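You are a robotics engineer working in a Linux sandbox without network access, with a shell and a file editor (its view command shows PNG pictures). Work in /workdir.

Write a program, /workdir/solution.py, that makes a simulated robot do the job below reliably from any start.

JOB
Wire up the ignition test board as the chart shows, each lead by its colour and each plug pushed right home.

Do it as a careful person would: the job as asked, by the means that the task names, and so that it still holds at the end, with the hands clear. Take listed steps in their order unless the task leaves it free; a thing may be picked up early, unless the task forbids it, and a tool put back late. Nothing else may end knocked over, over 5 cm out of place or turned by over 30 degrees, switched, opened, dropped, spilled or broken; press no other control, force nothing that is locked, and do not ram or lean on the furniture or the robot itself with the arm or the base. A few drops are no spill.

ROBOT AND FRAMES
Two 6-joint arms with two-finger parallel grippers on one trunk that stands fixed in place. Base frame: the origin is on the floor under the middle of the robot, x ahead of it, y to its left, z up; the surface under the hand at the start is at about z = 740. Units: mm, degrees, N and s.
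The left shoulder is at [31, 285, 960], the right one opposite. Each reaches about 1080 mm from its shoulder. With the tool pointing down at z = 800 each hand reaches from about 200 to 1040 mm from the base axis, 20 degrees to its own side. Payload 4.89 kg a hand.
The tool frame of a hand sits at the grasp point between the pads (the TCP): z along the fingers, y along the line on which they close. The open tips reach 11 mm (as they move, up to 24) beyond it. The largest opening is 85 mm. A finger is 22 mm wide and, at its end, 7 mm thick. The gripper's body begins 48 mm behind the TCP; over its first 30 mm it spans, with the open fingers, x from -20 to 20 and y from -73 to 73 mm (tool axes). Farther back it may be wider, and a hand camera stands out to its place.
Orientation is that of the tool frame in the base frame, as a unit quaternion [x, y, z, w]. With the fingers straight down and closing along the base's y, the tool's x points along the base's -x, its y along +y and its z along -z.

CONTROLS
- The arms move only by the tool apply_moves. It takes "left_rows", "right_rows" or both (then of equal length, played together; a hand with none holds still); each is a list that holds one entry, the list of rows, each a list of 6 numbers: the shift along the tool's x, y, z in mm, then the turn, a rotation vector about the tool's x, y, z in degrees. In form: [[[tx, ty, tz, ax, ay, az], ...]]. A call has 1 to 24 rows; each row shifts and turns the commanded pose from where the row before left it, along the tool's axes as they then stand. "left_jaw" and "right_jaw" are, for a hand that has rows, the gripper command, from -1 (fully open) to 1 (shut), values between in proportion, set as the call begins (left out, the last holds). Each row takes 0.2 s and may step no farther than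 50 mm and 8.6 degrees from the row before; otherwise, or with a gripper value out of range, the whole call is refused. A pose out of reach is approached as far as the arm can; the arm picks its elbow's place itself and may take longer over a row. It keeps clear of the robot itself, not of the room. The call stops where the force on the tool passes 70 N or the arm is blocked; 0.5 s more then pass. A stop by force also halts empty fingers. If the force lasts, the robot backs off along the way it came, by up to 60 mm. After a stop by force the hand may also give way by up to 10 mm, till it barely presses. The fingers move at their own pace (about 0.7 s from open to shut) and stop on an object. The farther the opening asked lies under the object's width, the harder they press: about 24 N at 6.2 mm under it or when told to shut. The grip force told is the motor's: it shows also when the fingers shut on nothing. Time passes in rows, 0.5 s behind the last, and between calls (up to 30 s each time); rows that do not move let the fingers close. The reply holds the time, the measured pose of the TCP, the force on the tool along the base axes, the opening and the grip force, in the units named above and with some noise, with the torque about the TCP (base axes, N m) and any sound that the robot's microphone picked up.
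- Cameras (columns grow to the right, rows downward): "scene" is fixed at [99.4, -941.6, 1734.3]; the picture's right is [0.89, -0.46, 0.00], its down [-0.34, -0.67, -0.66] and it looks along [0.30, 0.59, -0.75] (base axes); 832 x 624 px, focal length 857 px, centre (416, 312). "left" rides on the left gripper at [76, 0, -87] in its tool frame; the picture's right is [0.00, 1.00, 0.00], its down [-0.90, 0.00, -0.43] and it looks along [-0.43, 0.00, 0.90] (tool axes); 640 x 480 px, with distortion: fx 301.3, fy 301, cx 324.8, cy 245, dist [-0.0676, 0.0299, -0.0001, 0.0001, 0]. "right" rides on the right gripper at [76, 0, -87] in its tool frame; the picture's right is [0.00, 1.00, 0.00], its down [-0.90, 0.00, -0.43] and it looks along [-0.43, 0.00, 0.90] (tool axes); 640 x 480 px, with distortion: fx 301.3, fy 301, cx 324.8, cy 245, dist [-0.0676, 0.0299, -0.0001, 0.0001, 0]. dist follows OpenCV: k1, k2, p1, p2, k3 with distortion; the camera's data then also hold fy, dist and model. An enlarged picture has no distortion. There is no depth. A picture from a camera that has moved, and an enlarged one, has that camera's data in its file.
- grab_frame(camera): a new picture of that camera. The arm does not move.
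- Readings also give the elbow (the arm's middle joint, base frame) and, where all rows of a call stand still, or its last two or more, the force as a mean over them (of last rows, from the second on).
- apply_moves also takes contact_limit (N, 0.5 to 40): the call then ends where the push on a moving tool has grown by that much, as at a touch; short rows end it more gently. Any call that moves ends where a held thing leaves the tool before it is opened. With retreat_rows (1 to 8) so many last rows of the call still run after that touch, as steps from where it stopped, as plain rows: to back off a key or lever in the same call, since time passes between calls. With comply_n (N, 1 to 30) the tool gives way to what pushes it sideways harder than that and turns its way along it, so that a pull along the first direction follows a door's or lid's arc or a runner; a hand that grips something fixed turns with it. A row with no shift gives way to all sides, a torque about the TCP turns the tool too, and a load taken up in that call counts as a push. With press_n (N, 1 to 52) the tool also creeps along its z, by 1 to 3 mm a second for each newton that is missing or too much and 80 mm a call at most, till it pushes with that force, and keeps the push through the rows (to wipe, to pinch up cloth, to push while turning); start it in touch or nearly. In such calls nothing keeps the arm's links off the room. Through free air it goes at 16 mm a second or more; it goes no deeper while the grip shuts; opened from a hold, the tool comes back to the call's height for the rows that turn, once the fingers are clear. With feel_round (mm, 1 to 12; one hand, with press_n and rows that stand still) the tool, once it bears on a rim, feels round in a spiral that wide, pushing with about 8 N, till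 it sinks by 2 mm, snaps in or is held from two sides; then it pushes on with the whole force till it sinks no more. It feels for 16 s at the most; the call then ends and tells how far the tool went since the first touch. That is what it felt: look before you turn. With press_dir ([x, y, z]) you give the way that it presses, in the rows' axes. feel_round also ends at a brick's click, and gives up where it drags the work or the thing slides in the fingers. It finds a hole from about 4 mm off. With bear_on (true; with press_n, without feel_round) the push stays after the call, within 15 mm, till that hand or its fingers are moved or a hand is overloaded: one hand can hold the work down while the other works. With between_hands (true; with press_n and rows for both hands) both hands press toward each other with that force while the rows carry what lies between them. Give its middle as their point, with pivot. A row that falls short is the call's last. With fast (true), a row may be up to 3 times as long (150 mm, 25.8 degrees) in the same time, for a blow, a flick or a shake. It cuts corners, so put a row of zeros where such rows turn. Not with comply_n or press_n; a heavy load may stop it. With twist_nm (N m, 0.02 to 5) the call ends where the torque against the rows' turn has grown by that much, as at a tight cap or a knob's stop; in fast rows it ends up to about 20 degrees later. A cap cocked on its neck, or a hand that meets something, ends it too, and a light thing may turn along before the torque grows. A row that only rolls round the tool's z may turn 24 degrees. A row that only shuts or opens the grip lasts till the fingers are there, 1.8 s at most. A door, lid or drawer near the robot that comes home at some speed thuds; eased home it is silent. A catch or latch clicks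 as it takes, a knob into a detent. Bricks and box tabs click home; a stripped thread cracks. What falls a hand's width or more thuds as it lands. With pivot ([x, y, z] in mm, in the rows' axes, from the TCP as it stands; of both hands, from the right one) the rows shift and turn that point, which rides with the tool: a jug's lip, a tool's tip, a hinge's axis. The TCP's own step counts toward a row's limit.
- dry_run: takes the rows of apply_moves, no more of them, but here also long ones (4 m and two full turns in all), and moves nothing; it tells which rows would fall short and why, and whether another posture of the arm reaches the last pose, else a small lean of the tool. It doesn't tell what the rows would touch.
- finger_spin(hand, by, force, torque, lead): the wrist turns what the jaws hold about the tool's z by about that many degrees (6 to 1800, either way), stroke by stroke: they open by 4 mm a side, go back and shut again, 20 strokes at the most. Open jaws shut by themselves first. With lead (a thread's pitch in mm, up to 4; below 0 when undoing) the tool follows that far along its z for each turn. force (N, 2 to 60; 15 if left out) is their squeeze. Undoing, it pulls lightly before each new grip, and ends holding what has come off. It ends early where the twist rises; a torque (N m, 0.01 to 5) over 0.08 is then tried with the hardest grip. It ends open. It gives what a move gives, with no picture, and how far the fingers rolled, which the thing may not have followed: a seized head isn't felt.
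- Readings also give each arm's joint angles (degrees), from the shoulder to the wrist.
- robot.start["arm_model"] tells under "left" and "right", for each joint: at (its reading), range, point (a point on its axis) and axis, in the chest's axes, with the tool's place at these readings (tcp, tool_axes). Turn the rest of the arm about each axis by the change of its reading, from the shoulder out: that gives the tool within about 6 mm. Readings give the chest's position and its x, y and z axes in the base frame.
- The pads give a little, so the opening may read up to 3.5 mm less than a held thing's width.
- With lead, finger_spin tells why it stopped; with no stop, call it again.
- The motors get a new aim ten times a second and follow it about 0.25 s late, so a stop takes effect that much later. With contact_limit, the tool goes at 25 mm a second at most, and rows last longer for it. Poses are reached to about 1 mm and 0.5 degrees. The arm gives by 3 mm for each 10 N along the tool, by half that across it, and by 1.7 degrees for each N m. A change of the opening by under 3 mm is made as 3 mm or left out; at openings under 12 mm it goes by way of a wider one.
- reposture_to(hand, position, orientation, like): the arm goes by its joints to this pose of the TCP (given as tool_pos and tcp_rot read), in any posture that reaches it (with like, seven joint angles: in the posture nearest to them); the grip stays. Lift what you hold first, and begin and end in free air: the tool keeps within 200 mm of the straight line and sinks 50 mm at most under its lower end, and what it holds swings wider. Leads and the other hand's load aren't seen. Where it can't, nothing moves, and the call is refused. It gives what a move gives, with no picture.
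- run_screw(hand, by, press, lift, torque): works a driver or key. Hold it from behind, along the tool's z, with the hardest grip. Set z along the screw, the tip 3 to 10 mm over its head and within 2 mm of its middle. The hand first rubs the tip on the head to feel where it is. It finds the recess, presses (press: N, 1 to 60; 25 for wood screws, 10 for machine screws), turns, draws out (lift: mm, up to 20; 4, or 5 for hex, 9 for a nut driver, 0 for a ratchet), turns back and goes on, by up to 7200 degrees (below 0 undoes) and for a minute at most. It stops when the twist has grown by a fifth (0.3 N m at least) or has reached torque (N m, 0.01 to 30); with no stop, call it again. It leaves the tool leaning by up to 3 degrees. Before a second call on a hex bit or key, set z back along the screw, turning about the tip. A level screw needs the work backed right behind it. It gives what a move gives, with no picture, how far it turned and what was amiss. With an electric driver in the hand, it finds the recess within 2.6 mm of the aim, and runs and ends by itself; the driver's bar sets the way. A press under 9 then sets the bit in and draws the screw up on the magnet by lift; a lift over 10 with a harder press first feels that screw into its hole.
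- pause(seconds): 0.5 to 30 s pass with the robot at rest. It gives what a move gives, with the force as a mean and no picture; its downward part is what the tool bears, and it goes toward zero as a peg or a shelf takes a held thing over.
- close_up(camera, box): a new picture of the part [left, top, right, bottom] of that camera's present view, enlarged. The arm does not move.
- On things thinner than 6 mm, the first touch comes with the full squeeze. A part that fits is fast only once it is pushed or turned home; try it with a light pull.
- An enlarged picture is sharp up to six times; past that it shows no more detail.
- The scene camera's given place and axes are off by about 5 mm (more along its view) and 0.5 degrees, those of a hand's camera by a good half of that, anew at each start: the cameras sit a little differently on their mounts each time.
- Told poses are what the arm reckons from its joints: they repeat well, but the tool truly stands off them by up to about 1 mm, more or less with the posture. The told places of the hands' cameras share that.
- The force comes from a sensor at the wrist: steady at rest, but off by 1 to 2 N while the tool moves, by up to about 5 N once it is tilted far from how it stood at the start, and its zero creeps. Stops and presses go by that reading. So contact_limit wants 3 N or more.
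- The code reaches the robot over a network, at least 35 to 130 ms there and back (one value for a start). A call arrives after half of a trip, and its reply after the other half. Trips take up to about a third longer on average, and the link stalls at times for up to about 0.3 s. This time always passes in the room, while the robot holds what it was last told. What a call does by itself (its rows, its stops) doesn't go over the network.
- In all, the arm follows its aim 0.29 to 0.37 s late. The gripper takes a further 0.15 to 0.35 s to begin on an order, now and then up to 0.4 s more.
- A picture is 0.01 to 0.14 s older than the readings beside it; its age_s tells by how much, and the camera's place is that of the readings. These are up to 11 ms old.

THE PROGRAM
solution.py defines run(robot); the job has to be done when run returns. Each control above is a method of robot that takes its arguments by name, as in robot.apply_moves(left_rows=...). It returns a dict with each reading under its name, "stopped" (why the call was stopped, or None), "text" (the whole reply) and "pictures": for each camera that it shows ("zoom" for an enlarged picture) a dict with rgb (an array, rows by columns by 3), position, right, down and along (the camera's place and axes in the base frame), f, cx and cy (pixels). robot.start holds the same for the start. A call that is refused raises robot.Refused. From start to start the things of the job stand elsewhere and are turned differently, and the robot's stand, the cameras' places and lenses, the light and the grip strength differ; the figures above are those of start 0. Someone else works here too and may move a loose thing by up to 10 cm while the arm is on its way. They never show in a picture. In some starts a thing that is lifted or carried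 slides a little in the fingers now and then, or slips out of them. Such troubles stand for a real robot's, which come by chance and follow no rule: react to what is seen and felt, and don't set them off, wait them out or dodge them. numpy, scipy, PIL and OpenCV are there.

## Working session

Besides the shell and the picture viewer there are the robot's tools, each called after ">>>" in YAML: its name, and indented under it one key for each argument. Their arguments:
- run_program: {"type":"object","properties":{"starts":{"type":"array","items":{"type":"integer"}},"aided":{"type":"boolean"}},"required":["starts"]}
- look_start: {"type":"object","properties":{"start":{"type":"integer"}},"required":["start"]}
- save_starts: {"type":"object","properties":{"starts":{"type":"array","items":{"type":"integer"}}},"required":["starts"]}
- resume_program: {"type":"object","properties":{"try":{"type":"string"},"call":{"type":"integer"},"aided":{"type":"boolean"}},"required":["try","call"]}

Start 0 reads:
time_s: 0.0
left_tool_pos: [612.1, 164.9, 1005.2]
left_tcp_rot: [0.0, 1.0, 0.0, 0.0]
left_ft_force: [0.0, 0.0, 0.0]
left_moment: [0.0, 0.0, 0.0]
left_opening: 85.0
left_grip_force: 0.1
left_joint angles: [12.1, 16.4, 0.0, 91.5, 107.9, 90.0, 12.1]
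left_elbow: [175.9, 388.0, 1367.9]
right_tool_pos: [522.0, -204.0, 1066.9]
right_tcp_rot: [0.0, 1.0, 0.0, 0.0]
right_ft_force: [0.0, 0.0, 0.0]
right_moment: [0.0, 0.0, 0.0]
right_opening: 85.0
right_grip_force: 0.0
right_joint angles: [9.8, 1.0, 0.0, 100.1, 101.2, 90.0, 9.8]
right_elbow: [66.0, -412.0, 1385.0]
chest position: [-0.0, 0.1, 960.2]
chest axes: [[1.0, 0.0, 0.0], [0.0, 1.0, 0.0], [0.0, 0.0, 1.0]]
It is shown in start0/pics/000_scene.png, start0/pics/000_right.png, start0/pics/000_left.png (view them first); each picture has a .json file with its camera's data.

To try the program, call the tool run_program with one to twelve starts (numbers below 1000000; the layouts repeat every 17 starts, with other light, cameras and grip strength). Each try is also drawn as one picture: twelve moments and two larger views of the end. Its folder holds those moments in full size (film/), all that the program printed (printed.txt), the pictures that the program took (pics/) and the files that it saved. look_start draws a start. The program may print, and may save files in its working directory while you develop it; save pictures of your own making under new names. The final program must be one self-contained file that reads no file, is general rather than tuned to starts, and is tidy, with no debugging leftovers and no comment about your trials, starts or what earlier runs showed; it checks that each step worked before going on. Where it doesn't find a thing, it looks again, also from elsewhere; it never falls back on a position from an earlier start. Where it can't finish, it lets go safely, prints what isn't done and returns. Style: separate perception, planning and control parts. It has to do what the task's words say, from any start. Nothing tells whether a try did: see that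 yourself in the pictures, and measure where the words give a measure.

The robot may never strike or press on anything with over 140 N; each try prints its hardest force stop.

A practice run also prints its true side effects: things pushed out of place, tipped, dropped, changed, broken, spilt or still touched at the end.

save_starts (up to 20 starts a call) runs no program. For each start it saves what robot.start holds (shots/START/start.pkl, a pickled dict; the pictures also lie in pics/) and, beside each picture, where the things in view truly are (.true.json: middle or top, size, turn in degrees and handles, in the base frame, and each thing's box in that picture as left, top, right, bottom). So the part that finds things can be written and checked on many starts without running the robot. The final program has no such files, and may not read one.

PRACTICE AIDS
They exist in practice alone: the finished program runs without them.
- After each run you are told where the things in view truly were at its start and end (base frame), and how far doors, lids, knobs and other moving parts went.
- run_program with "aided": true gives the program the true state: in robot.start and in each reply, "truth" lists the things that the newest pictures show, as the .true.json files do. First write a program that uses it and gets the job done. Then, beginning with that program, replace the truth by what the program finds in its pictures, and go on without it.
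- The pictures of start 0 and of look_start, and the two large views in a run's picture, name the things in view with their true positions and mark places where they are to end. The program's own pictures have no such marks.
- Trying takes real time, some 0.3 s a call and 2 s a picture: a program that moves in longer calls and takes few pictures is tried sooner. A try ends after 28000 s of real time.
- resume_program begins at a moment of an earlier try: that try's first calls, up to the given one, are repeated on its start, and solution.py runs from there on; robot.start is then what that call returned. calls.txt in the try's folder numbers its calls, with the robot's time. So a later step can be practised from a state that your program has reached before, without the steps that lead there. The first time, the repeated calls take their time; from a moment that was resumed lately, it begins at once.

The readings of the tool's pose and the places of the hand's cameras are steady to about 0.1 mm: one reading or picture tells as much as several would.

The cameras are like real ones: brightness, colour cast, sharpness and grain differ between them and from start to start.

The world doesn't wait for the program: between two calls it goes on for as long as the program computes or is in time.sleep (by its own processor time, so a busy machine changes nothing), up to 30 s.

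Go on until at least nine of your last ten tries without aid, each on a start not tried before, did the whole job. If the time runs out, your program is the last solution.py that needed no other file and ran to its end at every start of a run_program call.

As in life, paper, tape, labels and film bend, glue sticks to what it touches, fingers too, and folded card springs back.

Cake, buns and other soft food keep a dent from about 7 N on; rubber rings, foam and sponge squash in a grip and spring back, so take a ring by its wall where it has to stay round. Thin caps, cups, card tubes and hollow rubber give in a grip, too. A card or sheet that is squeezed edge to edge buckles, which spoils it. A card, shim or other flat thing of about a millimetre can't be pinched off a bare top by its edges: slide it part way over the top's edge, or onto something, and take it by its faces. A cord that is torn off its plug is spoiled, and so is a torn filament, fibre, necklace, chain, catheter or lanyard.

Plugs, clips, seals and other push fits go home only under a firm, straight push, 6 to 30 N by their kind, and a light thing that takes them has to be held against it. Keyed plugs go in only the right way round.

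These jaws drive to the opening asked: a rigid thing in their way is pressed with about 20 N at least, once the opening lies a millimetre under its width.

```bash
cd /workdir; ls -laR . | head -60; cat start0/pics/*.json; nproc; free -g; python3 -V
```

```text
.:
total 16
drwxr-xr-x  4 agent agent 4096 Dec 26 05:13 .
drwxr-xr-x 22 root  root  4096 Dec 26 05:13 ..
drwxr-xr-x  2 agent agent 4096 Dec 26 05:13 pics
drwxr-xr-x  3 agent agent 4096 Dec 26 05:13 start0

./pics:
total 8
drwxr-xr-x 2 agent agent 4096 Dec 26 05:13 .
drwxr-xr-x 4 agent agent 4096 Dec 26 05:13 ..

./start0:
total 12
drwxr-xr-x 3 agent agent 4096 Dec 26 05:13 .
drwxr-xr-x 4 agent agent 4096 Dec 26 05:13 ..
drwxr-xr-x 2 agent agent 4096 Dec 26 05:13 pics

./start0/pics:
total 1748
drwxr-xr-x 2 agent agent   4096 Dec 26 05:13 .
drwxr-xr-x 3 agent agent   4096 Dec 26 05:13 ..
-rw-r--r-- 1 agent agent    267 Jan  1  1970 000_left.json
-rw-r--r-- 1 agent agent 457746 Jan  1  1970 000_left.png
-rw-r--r-- 1 agent agent    273 Jan  1  1970 000_right.json
-rw-r--r-- 1 agent agent 447374 Jan  1  1970 000_right.png
-rw-r--r-- 1 agent agent    195 Jan  1  1970 000_scene.json
-rw-r--r-- 1 agent agent 857381 Jan  1  1970 000_scene.png
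{"position": [534.3, 164.6, 1092.0], "right": [-0.002, 1.0, -0.0009], "down": [0.903, 0.0021, 0.4297], "along": [0.4297, 0.0, -0.903], "f": 301.3, "cx": 324.8, "cy": 245.0, "fy": 301.0, "dist": [-0.0676, 0.0299, -0.0001, 0.0001, 0], "model": "radial", "age_s": 0.023}{"position": [446.4, -203.8, 1153.1], "right": [-0.0017, 1.0, -0.0004], "down": [0.9029, 0.0017, 0.4297], "along": [0.4297, 0.0003, -0.9029], "f": 301.3, "cx": 324.8, "cy": 245.0, "fy": 301.0, "dist": [-0.0676, 0.0299, -0.0001, 0.0001, 0], "model": "radial", "age_s": 0.03}{"position": [99.4, -941.6, 1734.3], "right": [0.8889, -0.458, 0.0], "down": [-0.3441, -0.6679, -0.6599], "along": [0.3023, 0.5866, -0.7513], "f": 857.2, "cx": 416.0, "cy": 312.0, "age_s": 0.073}2
               total        used        free      shared  buff/cache   available
Mem:               3           0           3           0           0           3
Swap:              0           0           0
Python 3.13.15
```

View /workdir/start0/pics/000_scene.png

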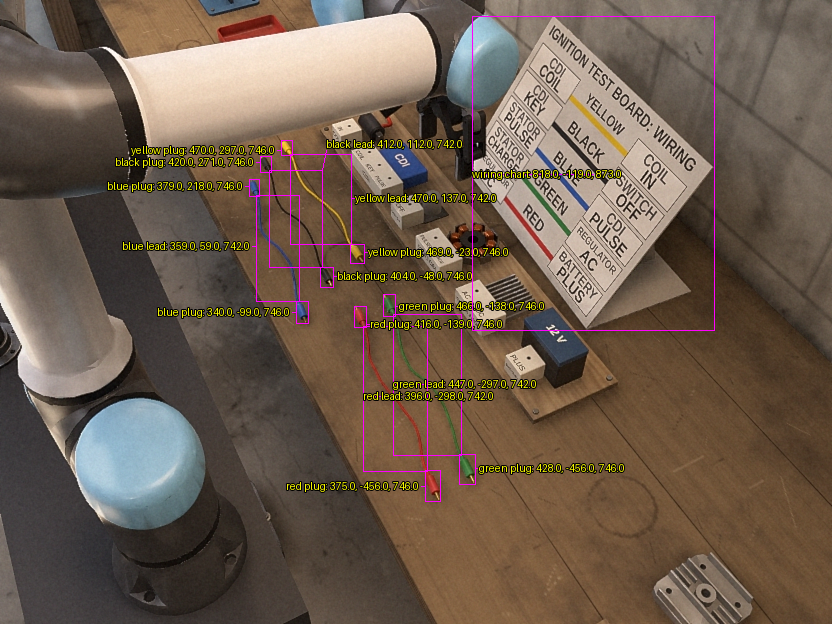

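View /workdir/start0/pics/000_left.png

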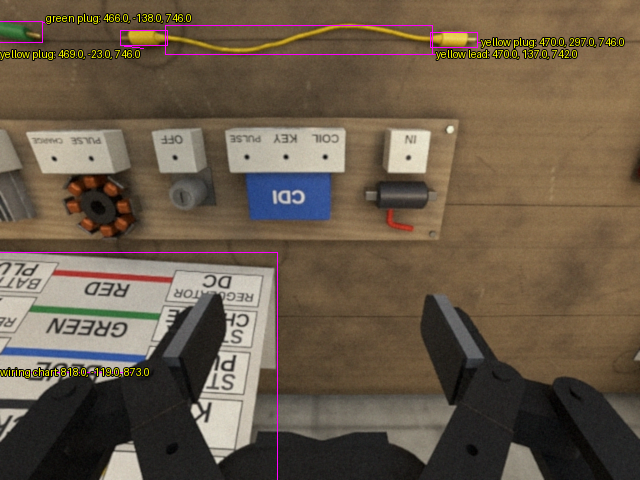

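View /workdir/start0/pics/000_right.png

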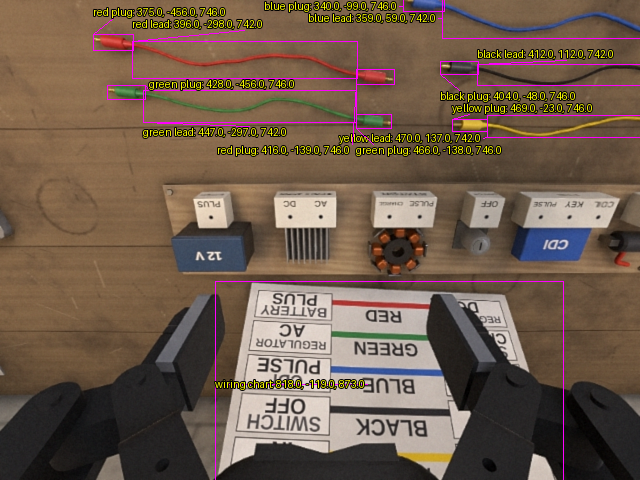

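>>> save_starts:
  starts: [0,1,2,3,4,5,6,7,8,9,10,11,12,13,14,15,16,17,18,19]

```text
shots/0: start.pkl, pics/000_scene.true.json, pics/000_right.true.json, pics/000_left.true.json
shots/1: start.pkl, pics/000_scene.true.json, pics/000_right.true.json, pics/000_left.true.json
shots/2: start.pkl, pics/000_scene.true.json, pics/000_right.true.json, pics/000_left.true.json
shots/3: start.pkl, pics/000_scene.true.json, pics/000_right.true.json, pics/000_left.true.json
shots/4: start.pkl, pics/000_scene.true.json, pics/000_right.true.json, pics/000_left.true.json
shots/5: start.pkl, pics/000_scene.true.json, pics/000_right.true.json, pics/000_left.true.json
shots/6: start.pkl, pics/000_scene.true.json, pics/000_right.true.json, pics/000_left.true.json
shots/7: start.pkl, pics/000_scene.true.json, pics/000_right.true.json, pics/000_left.true.json
shots/8: start.pkl, pics/000_scene.true.json, pics/000_right.true.json, pics/000_left.true.json
shots/9: start.pkl, pics/000_scene.true.json, pics/000_right.true.json, pics/000_left.true.json
shots/10: start.pkl, pics/000_scene.true.json, pics/000_right.true.json, pics/000_left.true.json
shots/11: start.pkl, pics/000_scene.true.json, pics/000_right.true.json, pics/000_left.true.json
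shots/12: start.pkl, pics/000_scene.true.json, pics/000_right.true.json, pics/000_left.true.json
shots/13: start.pkl, pics/000_scene.true.json, pics/000_right.true.json, pics/000_left.true.json
shots/14: start.pkl, pics/000_scene.true.json, pics/000_right.true.json, pics/000_left.true.json
shots/15: start.pkl, pics/000_scene.true.json, pics/000_right.true.json, pics/000_left.true.json
shots/16: start.pkl, pics/000_scene.true.json, pics/000_right.true.json, pics/000_left.true.json
shots/17: start.pkl, pics/000_scene.true.json, pics/000_right.true.json, pics/000_left.true.json
shots/18: start.pkl, pics/000_scene.true.json, pics/000_right.true.json, pics/000_left.true.json
shots/19: start.pkl, pics/000_scene.true.json, pics/000_right.true.json, pics/000_left.true.json
```

>>> look_start:
  start: 1

```text
time_s: 0.0
left_tool_pos: [547.6, 329.8, 1002.1]
left_tcp_rot: [0.0, 1.0, 0.0, 0.0]
left_ft_force: [0.0, 0.0, 0.0]
left_moment: [0.0, 0.0, 0.0]
left_opening: 85.0
left_grip_force: 0.1
left_joint angles: [-5.2, 1.6, 0.0, 109.5, 111.0, 90.0, -5.2]
left_elbow: [71.9, 414.1, 1385.0]
right_tool_pos: [629.4, -173.1, 1077.5]
right_tcp_rot: [0.0, 1.0, 0.0, 0.0]
right_ft_force: [0.0, 0.0, 0.0]
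right_moment: [0.0, 0.0, 0.0]
right_opening: 85.0
right_grip_force: 0.0
right_joint angles: [11.0, 16.0, 0.0, 81.2, 97.2, 90.0, 11.0]
right_elbow: [173.9, -391.0, 1369.1]
chest position: [-0.1, 0.2, 959.8]
chest axes: [[1.0, 0.0, 0.0], [0.0, 1.0, 0.0], [0.0, 0.0, 1.0]]
pictures: runs/002_start1/pics/000_scene.png, runs/002_start1/pics/000_right.png, runs/002_start1/pics/000_left.png
```

```bash
cd /workdir; ls -R shots/0 runs; cat shots/0/pics/000_scene.true.json; echo; python3 -c "
import pickle
s=pickle.load(open('shots/0/start.pkl','rb'))
for k,v in s.items():
    if k=='pictures':
        for c,p in v.items(): print(c,{a:(b if a!='rgb' else b.shape) for a,b in p.items()})
    else: print(k,repr(v))
"; pip list 2>/dev/null; fc-list | head
```

```text
runs:
002_start1

runs/002_start1:
pics

runs/002_start1/pics:
000_left.json
000_left.png
000_right.json
000_right.png
000_scene.json
000_scene.png

shots/0:
pics
start.pkl

shots/0/pics:
000_left.json
000_left.png
000_left.true.json
000_right.json
000_right.png
000_right.true.json
000_scene.json
000_scene.png
000_scene.true.json
{"time_s": 0.0, "things": [{"name": "yellow lead", "centre": [470.0, 137.0, 742.0], "corners": [[470.0, 272.0, 746.0], [469.0, 2.0, 746.0], [469.0, 2.0, 746.0], [470.0, 272.0, 746.0]], "top_z": 746.0, "box": [290, 154, 351, 244]}, {"name": "yellow plug", "centre": [470.0, 297.0, 746.0], "size": [12.0, 12.0, 36.0], "yaw": 180.0, "tilt": 90, "foot_top_z": [740.0, 752.0], "box": [281, 140, 292, 155]}, {"name": "yellow plug", "centre": [469.0, -23.0, 746.0], "size": [12.0, 12.0, 36.0], "yaw": 180.0, "tilt": 90, "foot_top_z": [740.0, 752.0], "box": [350, 244, 364, 263]}, {"name": "black lead", "centre": [412.0, 112.0, 742.0], "corners": [[419.0, 246.0, 746.0], [405.0, -23.0, 746.0], [405.0, -23.0, 746.0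], [419.0, 246.0, 746.0]], "top_z": 746.0, "box": [269, 170, 322, 267]}, {"name": "black plug", "centre": [420.0, 271.0, 746.0], "size": [12.0, 12.0, 36.0], "yaw": 177.0, "tilt": 90, "foot_top_z": [740.0, 752.0], "box": [260, 156, 271, 172]}, {"name": "black plug", "centre": [404.0, -48.0, 746.0], "size": [12.0, 12.0, 36.0], "yaw": 177.0, "tilt": 90, "foot_top_z": [740.0, 752.0], "box": [320, 267, 333, 287]}, {"name": "blue lead", "centre": [359.0, 59.0, 742.0], "corners": [[343.0, -75.0, 746.0], [343.0, -75.0, 746.0], [376.0, 193.0, 746.0], [376.0, 193.0, 746.0]], "top_z": 746.0, "box": [256, 195, 299, 301]}, {"name": "blue plug", "centre": [379.0, 218.0, 746.0], "size": [12.0, 12.0, 36.0], "yaw": 173.0, "tilt": 90, "foot_top_z": [740.0, 752.0], "box": [249, 179, 259, 196]}, {"name": "blue plug", "centre": [340.0, -99.0, 746.0], "size": [12.0, 12.0, 36.0], "yaw": 173.0, "tilt": 90, "foot_top_z": [740.0, 752.0], "box": [296, 301, 308, 323]}, {"name": "green lead", "centre": [447.0, -297.0, 742.0], "corners": [[431.0, -431.0, 746.0], [431.0, -431.0, 746.0], [463.0, -163.0, 746.0], [463.0, -163.0, 746.0]], "top_z": 746.0, "box": [393, 314, 461, 455]}, {"name": "green plug", "centre": [466.0, -138.0, 746.0], "size": [12.0, 12.0, 36.0], "yaw": 173.0, "tilt": 90, "foot_top_z": [740.0, 752.0], "box": [383, 294, 395, 316]}, {"name": "green plug", "centre": [428.0, -456.0, 746.0], "size": [12.0, 12.0, 36.0], "yaw": 173.0, "tilt": 90, "foot_top_z": [740.0, 752.0], "box": [459, 454, 475, 484]}, {"name": "red lead", "centre": [396.0, -298.0, 742.0], "corners": [[378.0, -432.0, 746.0], [378.0, -432.0, 746.0], [413.0, -164.0, 746.0], [413.0, -164.0, 746.0]], "top_z": 746.0, "box": [363, 326, 427, 471]}, {"name": "red plug", "centre": [416.0, -139.0, 746.0], "size": [12.0, 12.0, 36.0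], "yaw": 173.0, "tilt": 90, "foot_top_z": [740.0, 752.0], "box": [354, 306, 366, 327]}, {"name": "red plug", "centre": [375.0, -456.0, 746.0], "size": [12.0, 12.0, 36.0], "yaw": 173.0, "tilt": 90, "foot_top_z": [740.0, 752.0], "box": [425, 470, 440, 501]}, {"name": "wiring chart", "centre": [818.0, -119.0, 873.0], "size": [420.0, 193.0, 265.0], "yaw": -94.0, "tilt": 0, "foot_top_z": [740.0, 1005.0], "box": [472, 16, 714, 330]}]}
stopped None
text 'time_s: 0.0\nleft_tool_pos: [612.1, 164.9, 1005.2]\nleft_tcp_rot: [0.0, 1.0, 0.0, 0.0]\nleft_ft_force: [0.0, 0.0, 0.0]\nleft_moment: [0.0, 0.0, 0.0]\nleft_opening: 85.0\nleft_grip_force: 0.1\nleft_joint angles: [12.1, 16.4, 0.0, 91.5, 107.9, 90.0, 12.1]\nleft_elbow: [175.9, 388.0, 1367.9]\nright_tool_pos: [522.0, -204.0, 1066.9]\nright_tcp_rot: [0.0, 1.0, 0.0, 0.0]\nright_ft_force: [0.0, 0.0, 0.0]\nright_moment: [0.0, 0.0, 0.0]\nright_opening: 85.0\nright_grip_force: 0.0\nright_joint angles: [9.8, 1.0, 0.0, 100.1, 101.2, 90.0, 9.8]\nright_elbow: [66.0, -412.0, 1385.0]\nchest position: [-0.0, 0.1, 960.2]\nchest axes: [[1.0, 0.0, 0.0], [0.0, 1.0, 0.0], [0.0, 0.0, 1.0]]'
time_s 0.0
left_tool_pos [612.1, 164.9, 1005.2]
left_tcp_rot [0.0, 1.0, 0.0, 0.0]
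left_ft_force [0.0, 0.0, 0.0]
left_moment [0.0, 0.0, 0.0]
left_opening 85.0
left_grip_force 0.1
left_joint angles [12.1, 16.4, 0.0, 91.5, 107.9, 90.0, 12.1]
left_elbow [175.9, 388.0, 1367.9]
right_tool_pos [522.0, -204.0, 1066.9]
right_tcp_rot [0.0, 1.0, 0.0, 0.0]
right_ft_force [0.0, 0.0, 0.0]
right_moment [0.0, 0.0, 0.0]
right_opening 85.0
right_grip_force 0.0
right_joint angles [9.8, 1.0, 0.0, 100.1, 101.2, 90.0, 9.8]
right_elbow [66.0, -412.0, 1385.0]
chest position [-0.0, 0.1, 960.2]
chest axes [[1.0, 0.0, 0.0], [0.0, 1.0, 0.0], [0.0, 0.0, 1.0]]
scene {'position': array([  99.4, -941.6, 1734.3]), 'right': array([ 0.8889, -0.458 ,  0.    ]), 'down': array([-0.3441, -0.6679, -0.6599]), 'along': array([ 0.3023,  0.5866, -0.7513]), 'f': 857.2, 'cx': 416.0, 'cy': 312.0, 'age_s': 0.073, 'rgb': (624, 832, 3)}
right {'position': array([ 446.4, -203.8, 1153.1]), 'right': array([-1.7e-03,  1.0e+00, -4.0e-04]), 'down': array([0.9029, 0.0017, 0.4297]), 'along': array([ 4.297e-01,  3.000e-04, -9.029e-01]), 'f': 301.3, 'cx': 324.8, 'cy': 245.0, 'fy': 301.0, 'dist': array([-0.0676,  0.0299, -0.0001,  0.0001,  0.    ]), 'model': 'radial', 'age_s': 0.03, 'rgb': (480, 640, 3)}
left {'position': array([ 534.3,  164.6, 1092. ]), 'right': array([-2.e-03,  1.e+00, -9.e-04]), 'down': array([0.903 , 0.0021, 0.4297]), 'along': array([ 0.4297,  0.    , -0.903 ]), 'f': 301.3, 'cx': 324.8, 'cy': 245.0, 'fy': 301.0, 'dist': array([-0.0676,  0.0299, -0.0001,  0.0001,  0.    ]), 'model': 'radial', 'age_s': 0.023, 'rgb': (480, 640, 3)}
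arm_model {'left': {'at': [12.05, 16.41, 0.0, 91.48, 107.88, 89.97, 12.09], 'range': [[-170.0, 170.0], [-95.0, 112.0], [0.0, 0.0], [2.0, 164.0], [-66.0, 273.0], [-170.0, 170.0], [-175.0, 175.0]], 'point': [[60.0, 420.0, 0.0], [31.2, 285.0, 0.0], [31.2, 285.0, 0.0], [176.0, 388.1, 407.7], [540.8, 310.2, 287.2], [514.3, 186.0, 287.2], [612.0, 165.1, 187.2]], 'axis': [[0.0, 0.0, -1.0], [0.2088, 0.978, 0.0], [0.0, 0.0, 0.0], [0.2088, 0.978, 0.0], [-0.2088, -0.978, 0.0], [0.978, -0.2088, -0.0001], [0.0002, 0.0004, 1.0]], 'slides': [False, False, False, False, False, False, False], 'tcp': [612.0, 165.0, 45.2], 'tool_axes': [[-1.0, -0.0007, 0.0002], [-0.0007, 1.0, -0.0004], [-0.0002, -0.0004, -1.0]]}, 'right': {'at': [9.83, 1.02, 0.0, 100.15, 101.15, 90.0, 9.82], 'range': [[-170.0, 170.0], [-95.0, 112.0], [0.0, 0.0], [2.0, 164.0], [-66.0, 273.0], [-170.0, 170.0], [-175.0, 175.0]], 'point': [[60.0, -420.0, 0.0], [36.4, -284.0, 0.0], [36.4, -284.0, 0.0], [66.3, -411.8, 424.9], [445.2, -346.1, 349.0], [423.5, -221.0, 349.0], [522.0, -203.9, 249.0]], 'axis': [[0.0, 0.0, 1.0], [-0.1708, 0.9853, 0.0], [0.0, 0.0, 0.0], [-0.1708, 0.9853, 0.0], [0.1708, -0.9853, 0.0], [-0.9853, -0.1708, 0.0003], [-0.0003, -0.0001, -1.0]], 'slides': [False, False, False, False, False, False, False], 'tcp': [522.0, -204.0, 106.9], 'tool_axes': [[-1.0, -0.0003, 0.0003], [-0.0003, 1.0, -0.0001], [-0.0003, -0.0001, -1.0]]}}bash: fc-list: command not found
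```

View /workdir/runs/002_start1/pics/000_scene.png

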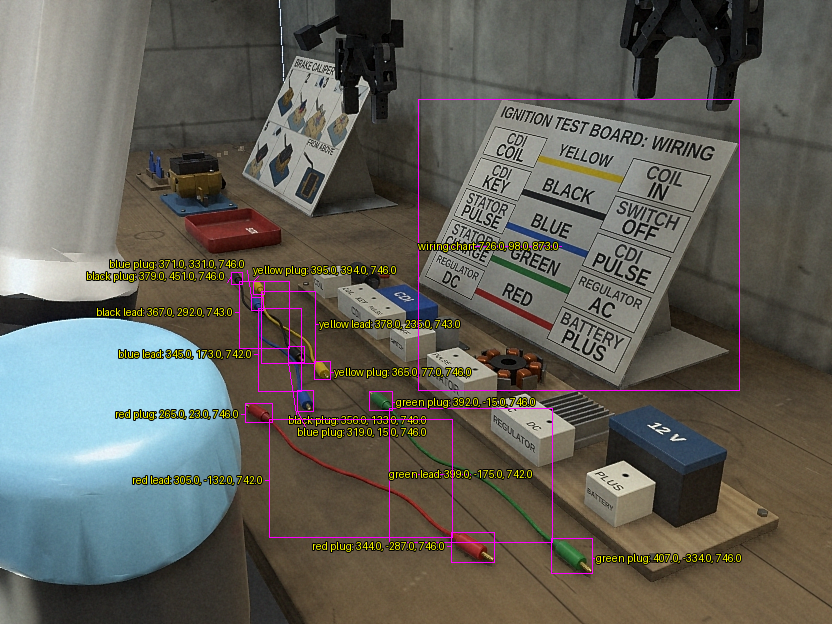

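```bash
cd /workdir; mkdir -p dev; cat > dev/sheet.py <<'E'
import cv2, numpy as np, sys
def sheet(paths,out,cols,w):
    ims=[]
    for p in paths:
        im=cv2.imread(p) if isinstance(p,str) else p
        im=cv2.resize(im,(w,int(im.shape[0]*w/im.shape[1])),interpolation=cv2.INTER_AREA)
        if isinstance(p,str): cv2.putText(im,p[-34:],(3,12),0,0.4,(0,255,255),1)
        ims.append(im)
    h=max(i.shape[0] for i in ims)
    ims=[np.pad(i,((0,h-i.shape[0]),(0,0),(0,0))) for i in ims]
    while len(ims)%cols: ims.append(np.zeros_like(ims[0]))
    cv2.imwrite(out,np.vstack([np.hstack(ims[i:i+cols]) for i in range(0,len(ims),cols)]))
if __name__=='__main__':
    sheet(sys.argv[4:],sys.argv[1],int(sys.argv[2]),int(sys.argv[3]))
E
python3 dev/sheet.py dev/s1.png 3 600 shots/{2..10}/pics/000_scene.png
python3 dev/sheet.py dev/s2.png 3 600 shots/{11..19}/pics/000_scene.png
python3 - <<'E'
import pickle,json,numpy as np
for i in range(20):
    s=pickle.load(open(f'shots/{i}/start.pkl','rb'))
    th={}
    for c in ['scene','left','right']:
        for t in json.load(open(f'shots/{i}/pics/000_{c}.true.json'))['things']:
            th[(t['name'],tuple(t['centre']))]=t
    print(i,s['left_tool_pos'],s['right_tool_pos'],s['chest position'],s['pictures']['scene']['position'],s['pictures']['scene']['f'],s['pictures']['left']['f'])
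    print('   ',[(k[0],[int(x) for x in k[1]],t.get('yaw')) for k,t in th.items() if 'lead' not in k[0]])
E
```

```text
0 [612.1, 164.9, 1005.2] [522.0, -204.0, 1066.9] [-0.0, 0.1, 960.2] [  99.4 -941.6 1734.3] 857.2 301.3
    [('yellow plug', [470, 297, 746], 180.0), ('yellow plug', [469, -23, 746], 180.0), ('black plug', [420, 271, 746], 177.0), ('black plug', [404, -48, 746], 177.0), ('blue plug', [379, 218, 746], 173.0), ('blue plug', [340, -99, 746], 173.0), ('green plug', [466, -138, 746], 173.0), ('green plug', [428, -456, 746], 173.0), ('red plug', [416, -139, 746], 173.0), ('red plug', [375, -456, 746], 173.0), ('wiring chart', [818, -119, 873], -94.0)]
1 [547.6, 329.8, 1002.1] [629.4, -173.1, 1077.5] [-0.1, 0.2, 959.8] [  29.3 -752.4 1177.2] 839.0 301.3
    [('yellow plug', [395, 394, 746], 174.0), ('yellow plug', [365, 77, 746], -5.0), ('black plug', [379, 451, 746], -4.0), ('black plug', [356, 133, 746], 180.0), ('blue plug', [371, 331, 746], -10.0), ('blue plug', [319, 15, 746], 171.0), ('green plug', [392, -15, 746], -177.0), ('green plug', [407, -334, 746], -177.0), ('red plug', [265, 23, 746], -166.0), ('red plug', [344, -287, 746], -166.0), ('wiring chart', [726, 98, 873], -86.0)]
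2 [603.9, 250.7, 1029.9] [533.1, -172.5, 1033.8] [0.1, -0.0, 960.0] [ 197.4 -648.7 1469.2] 857.2 301.3
    [('yellow plug', [336, 277, 746], -2.0), ('yellow plug', [329, -43, 746], 179.0), ('black plug', [378, 375, 746], -180.0), ('black plug', [357, 57, 746], -3.0), ('blue plug', [326, 427, 746], -173.0), ('blue plug', [379, 118, 746], 2.0), ('green plug', [297, 62, 746], -12.0), ('green plug', [273, -252, 746], 178.0), ('red plug', [302, -14, 746], 176.0), ('red plug', [308, -331, 746], -178.0), ('wiring chart', [714, -96, 873], -87.0)]
3 [520.5, 207.9, 1077.9] [631.3, -266.8, 985.6] [0.1, -0.0, 959.9] [ 215.1 -786.5 1395. ] 717.1 301.3
    [('yellow plug', [420, 317, 746], 179.0), ('yellow plug', [414, -3, 746], 179.0), ('black plug', [344, 431, 746], -174.0), ('black plug', [376, 113, 746], -174.0), ('blue plug', [287, 336, 746], -169.0), ('blue plug', [349, 22, 746], -169.0), ('green plug', [412, -95, 746], -176.0), ('green plug', [435, -415, 746], -176.0), ('red plug', [289, 10, 746], 169.0), ('red plug', [228, -304, 746], 169.0), ('wiring chart', [735, -89, 873], -87.0)]
4 [618.0, 146.9, 978.7] [558.3, -353.0, 1024.4] [0.0, 0.0, 960.0] [ 218.5  732.4 1341.8] 644.4 301.3
    [('yellow plug', [338, 201, 746], -6.0), ('yellow plug', [252, -108, 746], 161.0), ('black plug', [371, 261, 746], 179.0), ('black plug', [355, -58, 746], 177.0), ('blue plug', [229, 337, 746], -175.0), ('blue plug', [256, 18, 746], -175.0), ('green plug', [305, -45, 746], 174.0), ('green plug', [271, -363, 746], 174.0), ('red plug', [389, -112, 746], 165.0), ('red plug', [307, -421, 746], 165.0), ('wiring chart', [722, -20, 873], -91.0)]
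5 [538.6, 252.2, 1081.6] [617.2, -185.2, 1030.5] [0.1, -0.1, 960.0] [ 195.4  278.9 1755. ] 611.4 301.3
    [('yellow plug', [357, 361, 746], -175.0), ('yellow plug', [385, 44, 746], -176.0), ('black plug', [411, 411, 746], -2.0), ('black plug', [325, 113, 746], 144.0), ('blue plug', [348, 425, 746], 167.0), ('blue plug', [276, 113, 746], 167.0), ('green plug', [341, 11, 746], -12.0), ('green plug', [269, -302, 746], 179.0), ('red plug', [262, -25, 746], -172.0), ('red plug', [313, -335, 746], -1.0), ('wiring chart', [757, -44, 873], -90.0)]
6 [687.8, 375.2, 1031.7] [520.4, -209.0, 1010.6] [-0.0, -0.1, 960.1] [ -45.3    9.2 1807.1] 857.2 301.3
    [('yellow plug', [287, 254, 746], -177.0), ('yellow plug', [339, -56, 746], 3.0), ('black plug', [323, 416, 746], -171.0), ('black plug', [373, 100, 746], -171.0), ('blue plug', [238, 297, 746], -167.0), ('blue plug', [368, 9, 746], -24.0), ('green plug', [370, -120, 746], -167.0), ('green plug', [440, -432, 746], -167.0), ('red plug', [297, -83, 746], -176.0), ('red plug', [319, -403, 746], -176.0), ('wiring chart', [752, -70, 873], -85.0)]
7 [647.6, 365.9, 1047.2] [525.6, -194.5, 1082.3] [0.1, 0.0, 960.1] [ 150.3   -5.9 1812.1] 631.4 301.3
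    [('yellow plug', [361, 306, 746], -179.0), ('yellow plug', [366, -14, 746], -179.0), ('black plug', [301, 286, 746], 171.0), ('black plug', [249, -30, 746], 171.0), ('blue plug', [349, 436, 746], 170.0), ('blue plug', [294, 121, 746], 170.0), ('green plug', [409, 34, 746], 179.0), ('green plug', [402, -285, 746], 179.0), ('red plug', [331, -21, 746], 169.0), ('red plug', [268, -335, 746], 169.0), ('wiring chart', [747, 14, 873], -88.0)]
8 [563.5, 309.1, 976.1] [651.4, -282.4, 996.3] [-0.1, -0.1, 959.8] [  39.7  856.9 1090.1] 857.2 301.3
    [('yellow plug', [451, 410, 746], 171.0), ('yellow plug', [403, 93, 746], 171.0), ('black plug', [299, 260, 746], 171.0), ('black plug', [247, -56, 746], 171.0), ('blue plug', [349, 354, 746], 177.0), ('blue plug', [333, 34, 746], 177.0), ('green plug', [398, -50, 746], -179.0), ('green plug', [403, -370, 746], -179.0), ('red plug', [358, -40, 746], 177.0), ('red plug', [341, -360, 746], 177.0), ('wiring chart', [711, -70, 873], -89.0)]
9 [640.9, 86.9, 997.4] [521.5, -301.9, 1037.1] [0.1, 0.0, 960.0] [  25.7 -903.3 1057.2] 838.6 301.3
    [('yellow plug', [452, 214, 746], -177.0), ('yellow plug', [468, -105, 746], -177.0), ('black plug', [349, 304, 746], -176.0), ('black plug', [374, -15, 746], -176.0), ('blue plug', [295, 245, 746], -175.0), ('blue plug', [321, -74, 746], -175.0), ('green plug', [385, -135, 746], 1.0), ('green plug', [396, -452, 746], 177.0), ('red plug', [450, -182, 746], 164.0), ('red plug', [356, -489, 746], -18.0), ('wiring chart', [789, -216, 873], -96.0)]
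10 [574.2, 239.4, 1060.7] [661.8, -268.4, 1008.6] [0.1, 0.0, 960.0] [ 176.5 -948.2 1081.7] 796.4 301.3
    [('yellow plug', [400, 382, 746], 152.0), ('yellow plug', [394, 87, 746], -11.0), ('black plug', [369, 449, 746], -2.0), ('black plug', [367, 132, 746], 177.0), ('blue plug', [356, 236, 746], 178.0), ('blue plug', [338, -83, 746], 177.0), ('green plug', [232, -16, 746], 25.0), ('green plug', [370, -303, 746], -153.0), ('red plug', [352, -162, 746], 2.0), ('red plug', [364, -481, 746], -178.0), ('wiring chart', [743, 39, 873], -87.0)]
11 [519.4, 211.9, 1043.5] [642.0, -222.0, 1027.7] [0.1, -0.1, 960.1] [ 158.1   56.5 1799. ] 691.8 301.3
    [('yellow plug', [420, 333, 746], 170.0), ('yellow plug', [364, 18, 746], 170.0), ('black plug', [228, 242, 746], -178.0), ('black plug', [238, -78, 746], -178.0), ('blue plug', [254, 405, 746], 177.0), ('blue plug', [247, 85, 746], 2.0), ('green plug', [397, -51, 746], 168.0), ('green plug', [332, -365, 746], 168.0), ('red plug', [312, -67, 746], 164.0), ('red plug', [226, -375, 746], 165.0), ('wiring chart', [732, 78, 873], -96.0)]
12 [542.5, 301.6, 1081.1] [576.8, -180.8, 991.6] [0.0, -0.0, 960.0] [ 113.9 -660.6 1409.6] 748.0 301.3
    [('yellow plug', [436, 271, 746], 178.0), ('yellow plug', [427, -49, 746], 178.0), ('black plug', [458, 338, 746], -4.0), ('black plug', [380, 33, 747], -159.0), ('blue plug', [366, 379, 746], 6.0), ('blue plug', [398, 60, 746], -174.0), ('green plug', [489, -65, 746], 169.0), ('green plug', [426, -379, 746], 169.0), ('red plug', [366, -22, 746], 176.0), ('red plug', [345, -341, 746], 176.0), ('wiring chart', [874, -34, 873], -90.0)]
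13 [681.5, 416.1, 982.8] [542.3, -139.1, 1041.1] [0.2, -0.2, 960.2] [  58.9 -765.4 1548.5] 857.2 301.3
    [('yellow plug', [375, 259, 746], -9.0), ('yellow plug', [328, -57, 746], 172.0), ('black plug', [370, 397, 746], -14.0), ('black plug', [297, 87, 746], 166.0), ('blue plug', [270, 329, 746], 5.0), ('blue plug', [350, 30, 749], 175.0), ('green plug', [387, 3, 746], 177.0), ('green plug', [369, -316, 746], 177.0), ('red plug', [341, -142, 746], 172.0), ('red plug', [295, -458, 746], 172.0), ('wiring chart', [754, -63, 873], -98.0)]
14 [610.3, 301.1, 1080.6] [572.0, -241.8, 1015.7] [0.0, 0.1, 959.9] [ 121.9 -660.4 1454.9] 857.2 301.3
    [('yellow plug', [422, 241, 746], -180.0), ('yellow plug', [423, -79, 746], -180.0), ('black plug', [290, 354, 746], -169.0), ('black plug', [348, 45, 746], -179.0), ('blue plug', [352, 398, 746], -10.0), ('blue plug', [296, 83, 746], 175.0), ('green plug', [323, -53, 746], -167.0), ('green plug', [394, -365, 746], -167.0), ('red plug', [416, 23, 746], -180.0), ('red plug', [419, -296, 746], -180.0), ('wiring chart', [729, -67, 873], -96.0)]
15 [559.4, 345.7, 1069.9] [676.9, -300.8, 1048.9] [-0.1, -0.0, 960.0] [ 138.5 -743.6 1451.3] 668.8 301.3
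    [('yellow plug', [404, 316, 746], 177.0), ('yellow plug', [387, -4, 746], 177.0), ('black plug', [341, 423, 746], -178.0), ('black plug', [353, 103, 746], -178.0), ('blue plug', [303, 389, 746], 166.0), ('blue plug', [225, 79, 746], 166.0), ('green plug', [287, 8, 746], -163.0), ('green plug', [382, -297, 746], -163.0), ('red plug', [261, -141, 746], -160.0), ('red plug', [372, -442, 746], -160.0), ('wiring chart', [741, -27, 873], -91.0)]
16 [604.5, 281.5, 1022.3] [710.7, -330.8, 1024.1] [-0.1, -0.1, 959.9] [ 185.   245.5 1773.1] 575.9 301.3
    [('yellow plug', [457, 289, 746], -13.0), ('yellow plug', [455, -20, 746], 170.0), ('black plug', [519, 380, 746], -17.0), ('black plug', [409, 80, 746], 159.0), ('blue plug', [332, 367, 746], -171.0), ('blue plug', [382, 51, 746], -171.0), ('green plug', [470, -152, 746], -180.0), ('green plug', [471, -471, 746], -180.0), ('red plug', [385, -146, 746], 171.0), ('red plug', [333, -462, 746], 171.0), ('wiring chart', [817, -97, 873], -90.0)]
17 [637.4, 236.2, 1036.7] [523.8, -199.1, 1079.9] [-0.1, 0.0, 960.0] [-170.  -868.4 1655.2] 857.2 301.3
    [('yellow plug', [470, 297, 746], 180.0), ('yellow plug', [469, -23, 746], 180.0), ('black plug', [420, 271, 746], 177.0), ('black plug', [404, -48, 746], 177.0), ('blue plug', [379, 218, 746], 173.0), ('blue plug', [340, -99, 746], 173.0), ('green plug', [466, -138, 746], 173.0), ('green plug', [428, -456, 746], 173.0), ('red plug', [416, -139, 746], 173.0), ('red plug', [375, -456, 746], 173.0), ('wiring chart', [818, -119, 873], -94.0)]
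18 [545.5, 260.3, 1001.8] [661.7, -241.7, 979.1] [-0.2, -0.1, 959.9] [ 128.   795.8 1386.1] 677.3 301.3
    [('yellow plug', [395, 394, 746], 174.0), ('yellow plug', [365, 77, 746], -5.0), ('black plug', [379, 451, 746], -4.0), ('black plug', [356, 133, 746], 180.0), ('blue plug', [371, 331, 746], -10.0), ('blue plug', [319, 15, 746], 171.0), ('green plug', [392, -15, 746], -177.0), ('green plug', [407, -334, 746], -177.0), ('red plug', [265, 23, 746], -166.0), ('red plug', [344, -287, 746], -166.0), ('wiring chart', [726, 98, 873], -86.0)]
19 [513.2, 225.0, 1000.1] [632.1, -212.2, 1076.6] [-0.1, 0.1, 960.2] [ 175.  -809.6 1118.1] 777.8 301.3
    [('yellow plug', [336, 277, 746], -2.0), ('yellow plug', [329, -43, 746], 179.0), ('black plug', [378, 375, 746], -180.0), ('black plug', [357, 57, 746], -3.0), ('blue plug', [326, 427, 746], -173.0), ('blue plug', [379, 118, 746], 2.0), ('green plug', [297, 62, 746], -12.0), ('green plug', [273, -252, 746], 178.0), ('red plug', [302, -14, 746], 176.0), ('red plug', [308, -331, 746], -178.0), ('wiring chart', [714, -96, 873], -87.0)]
```

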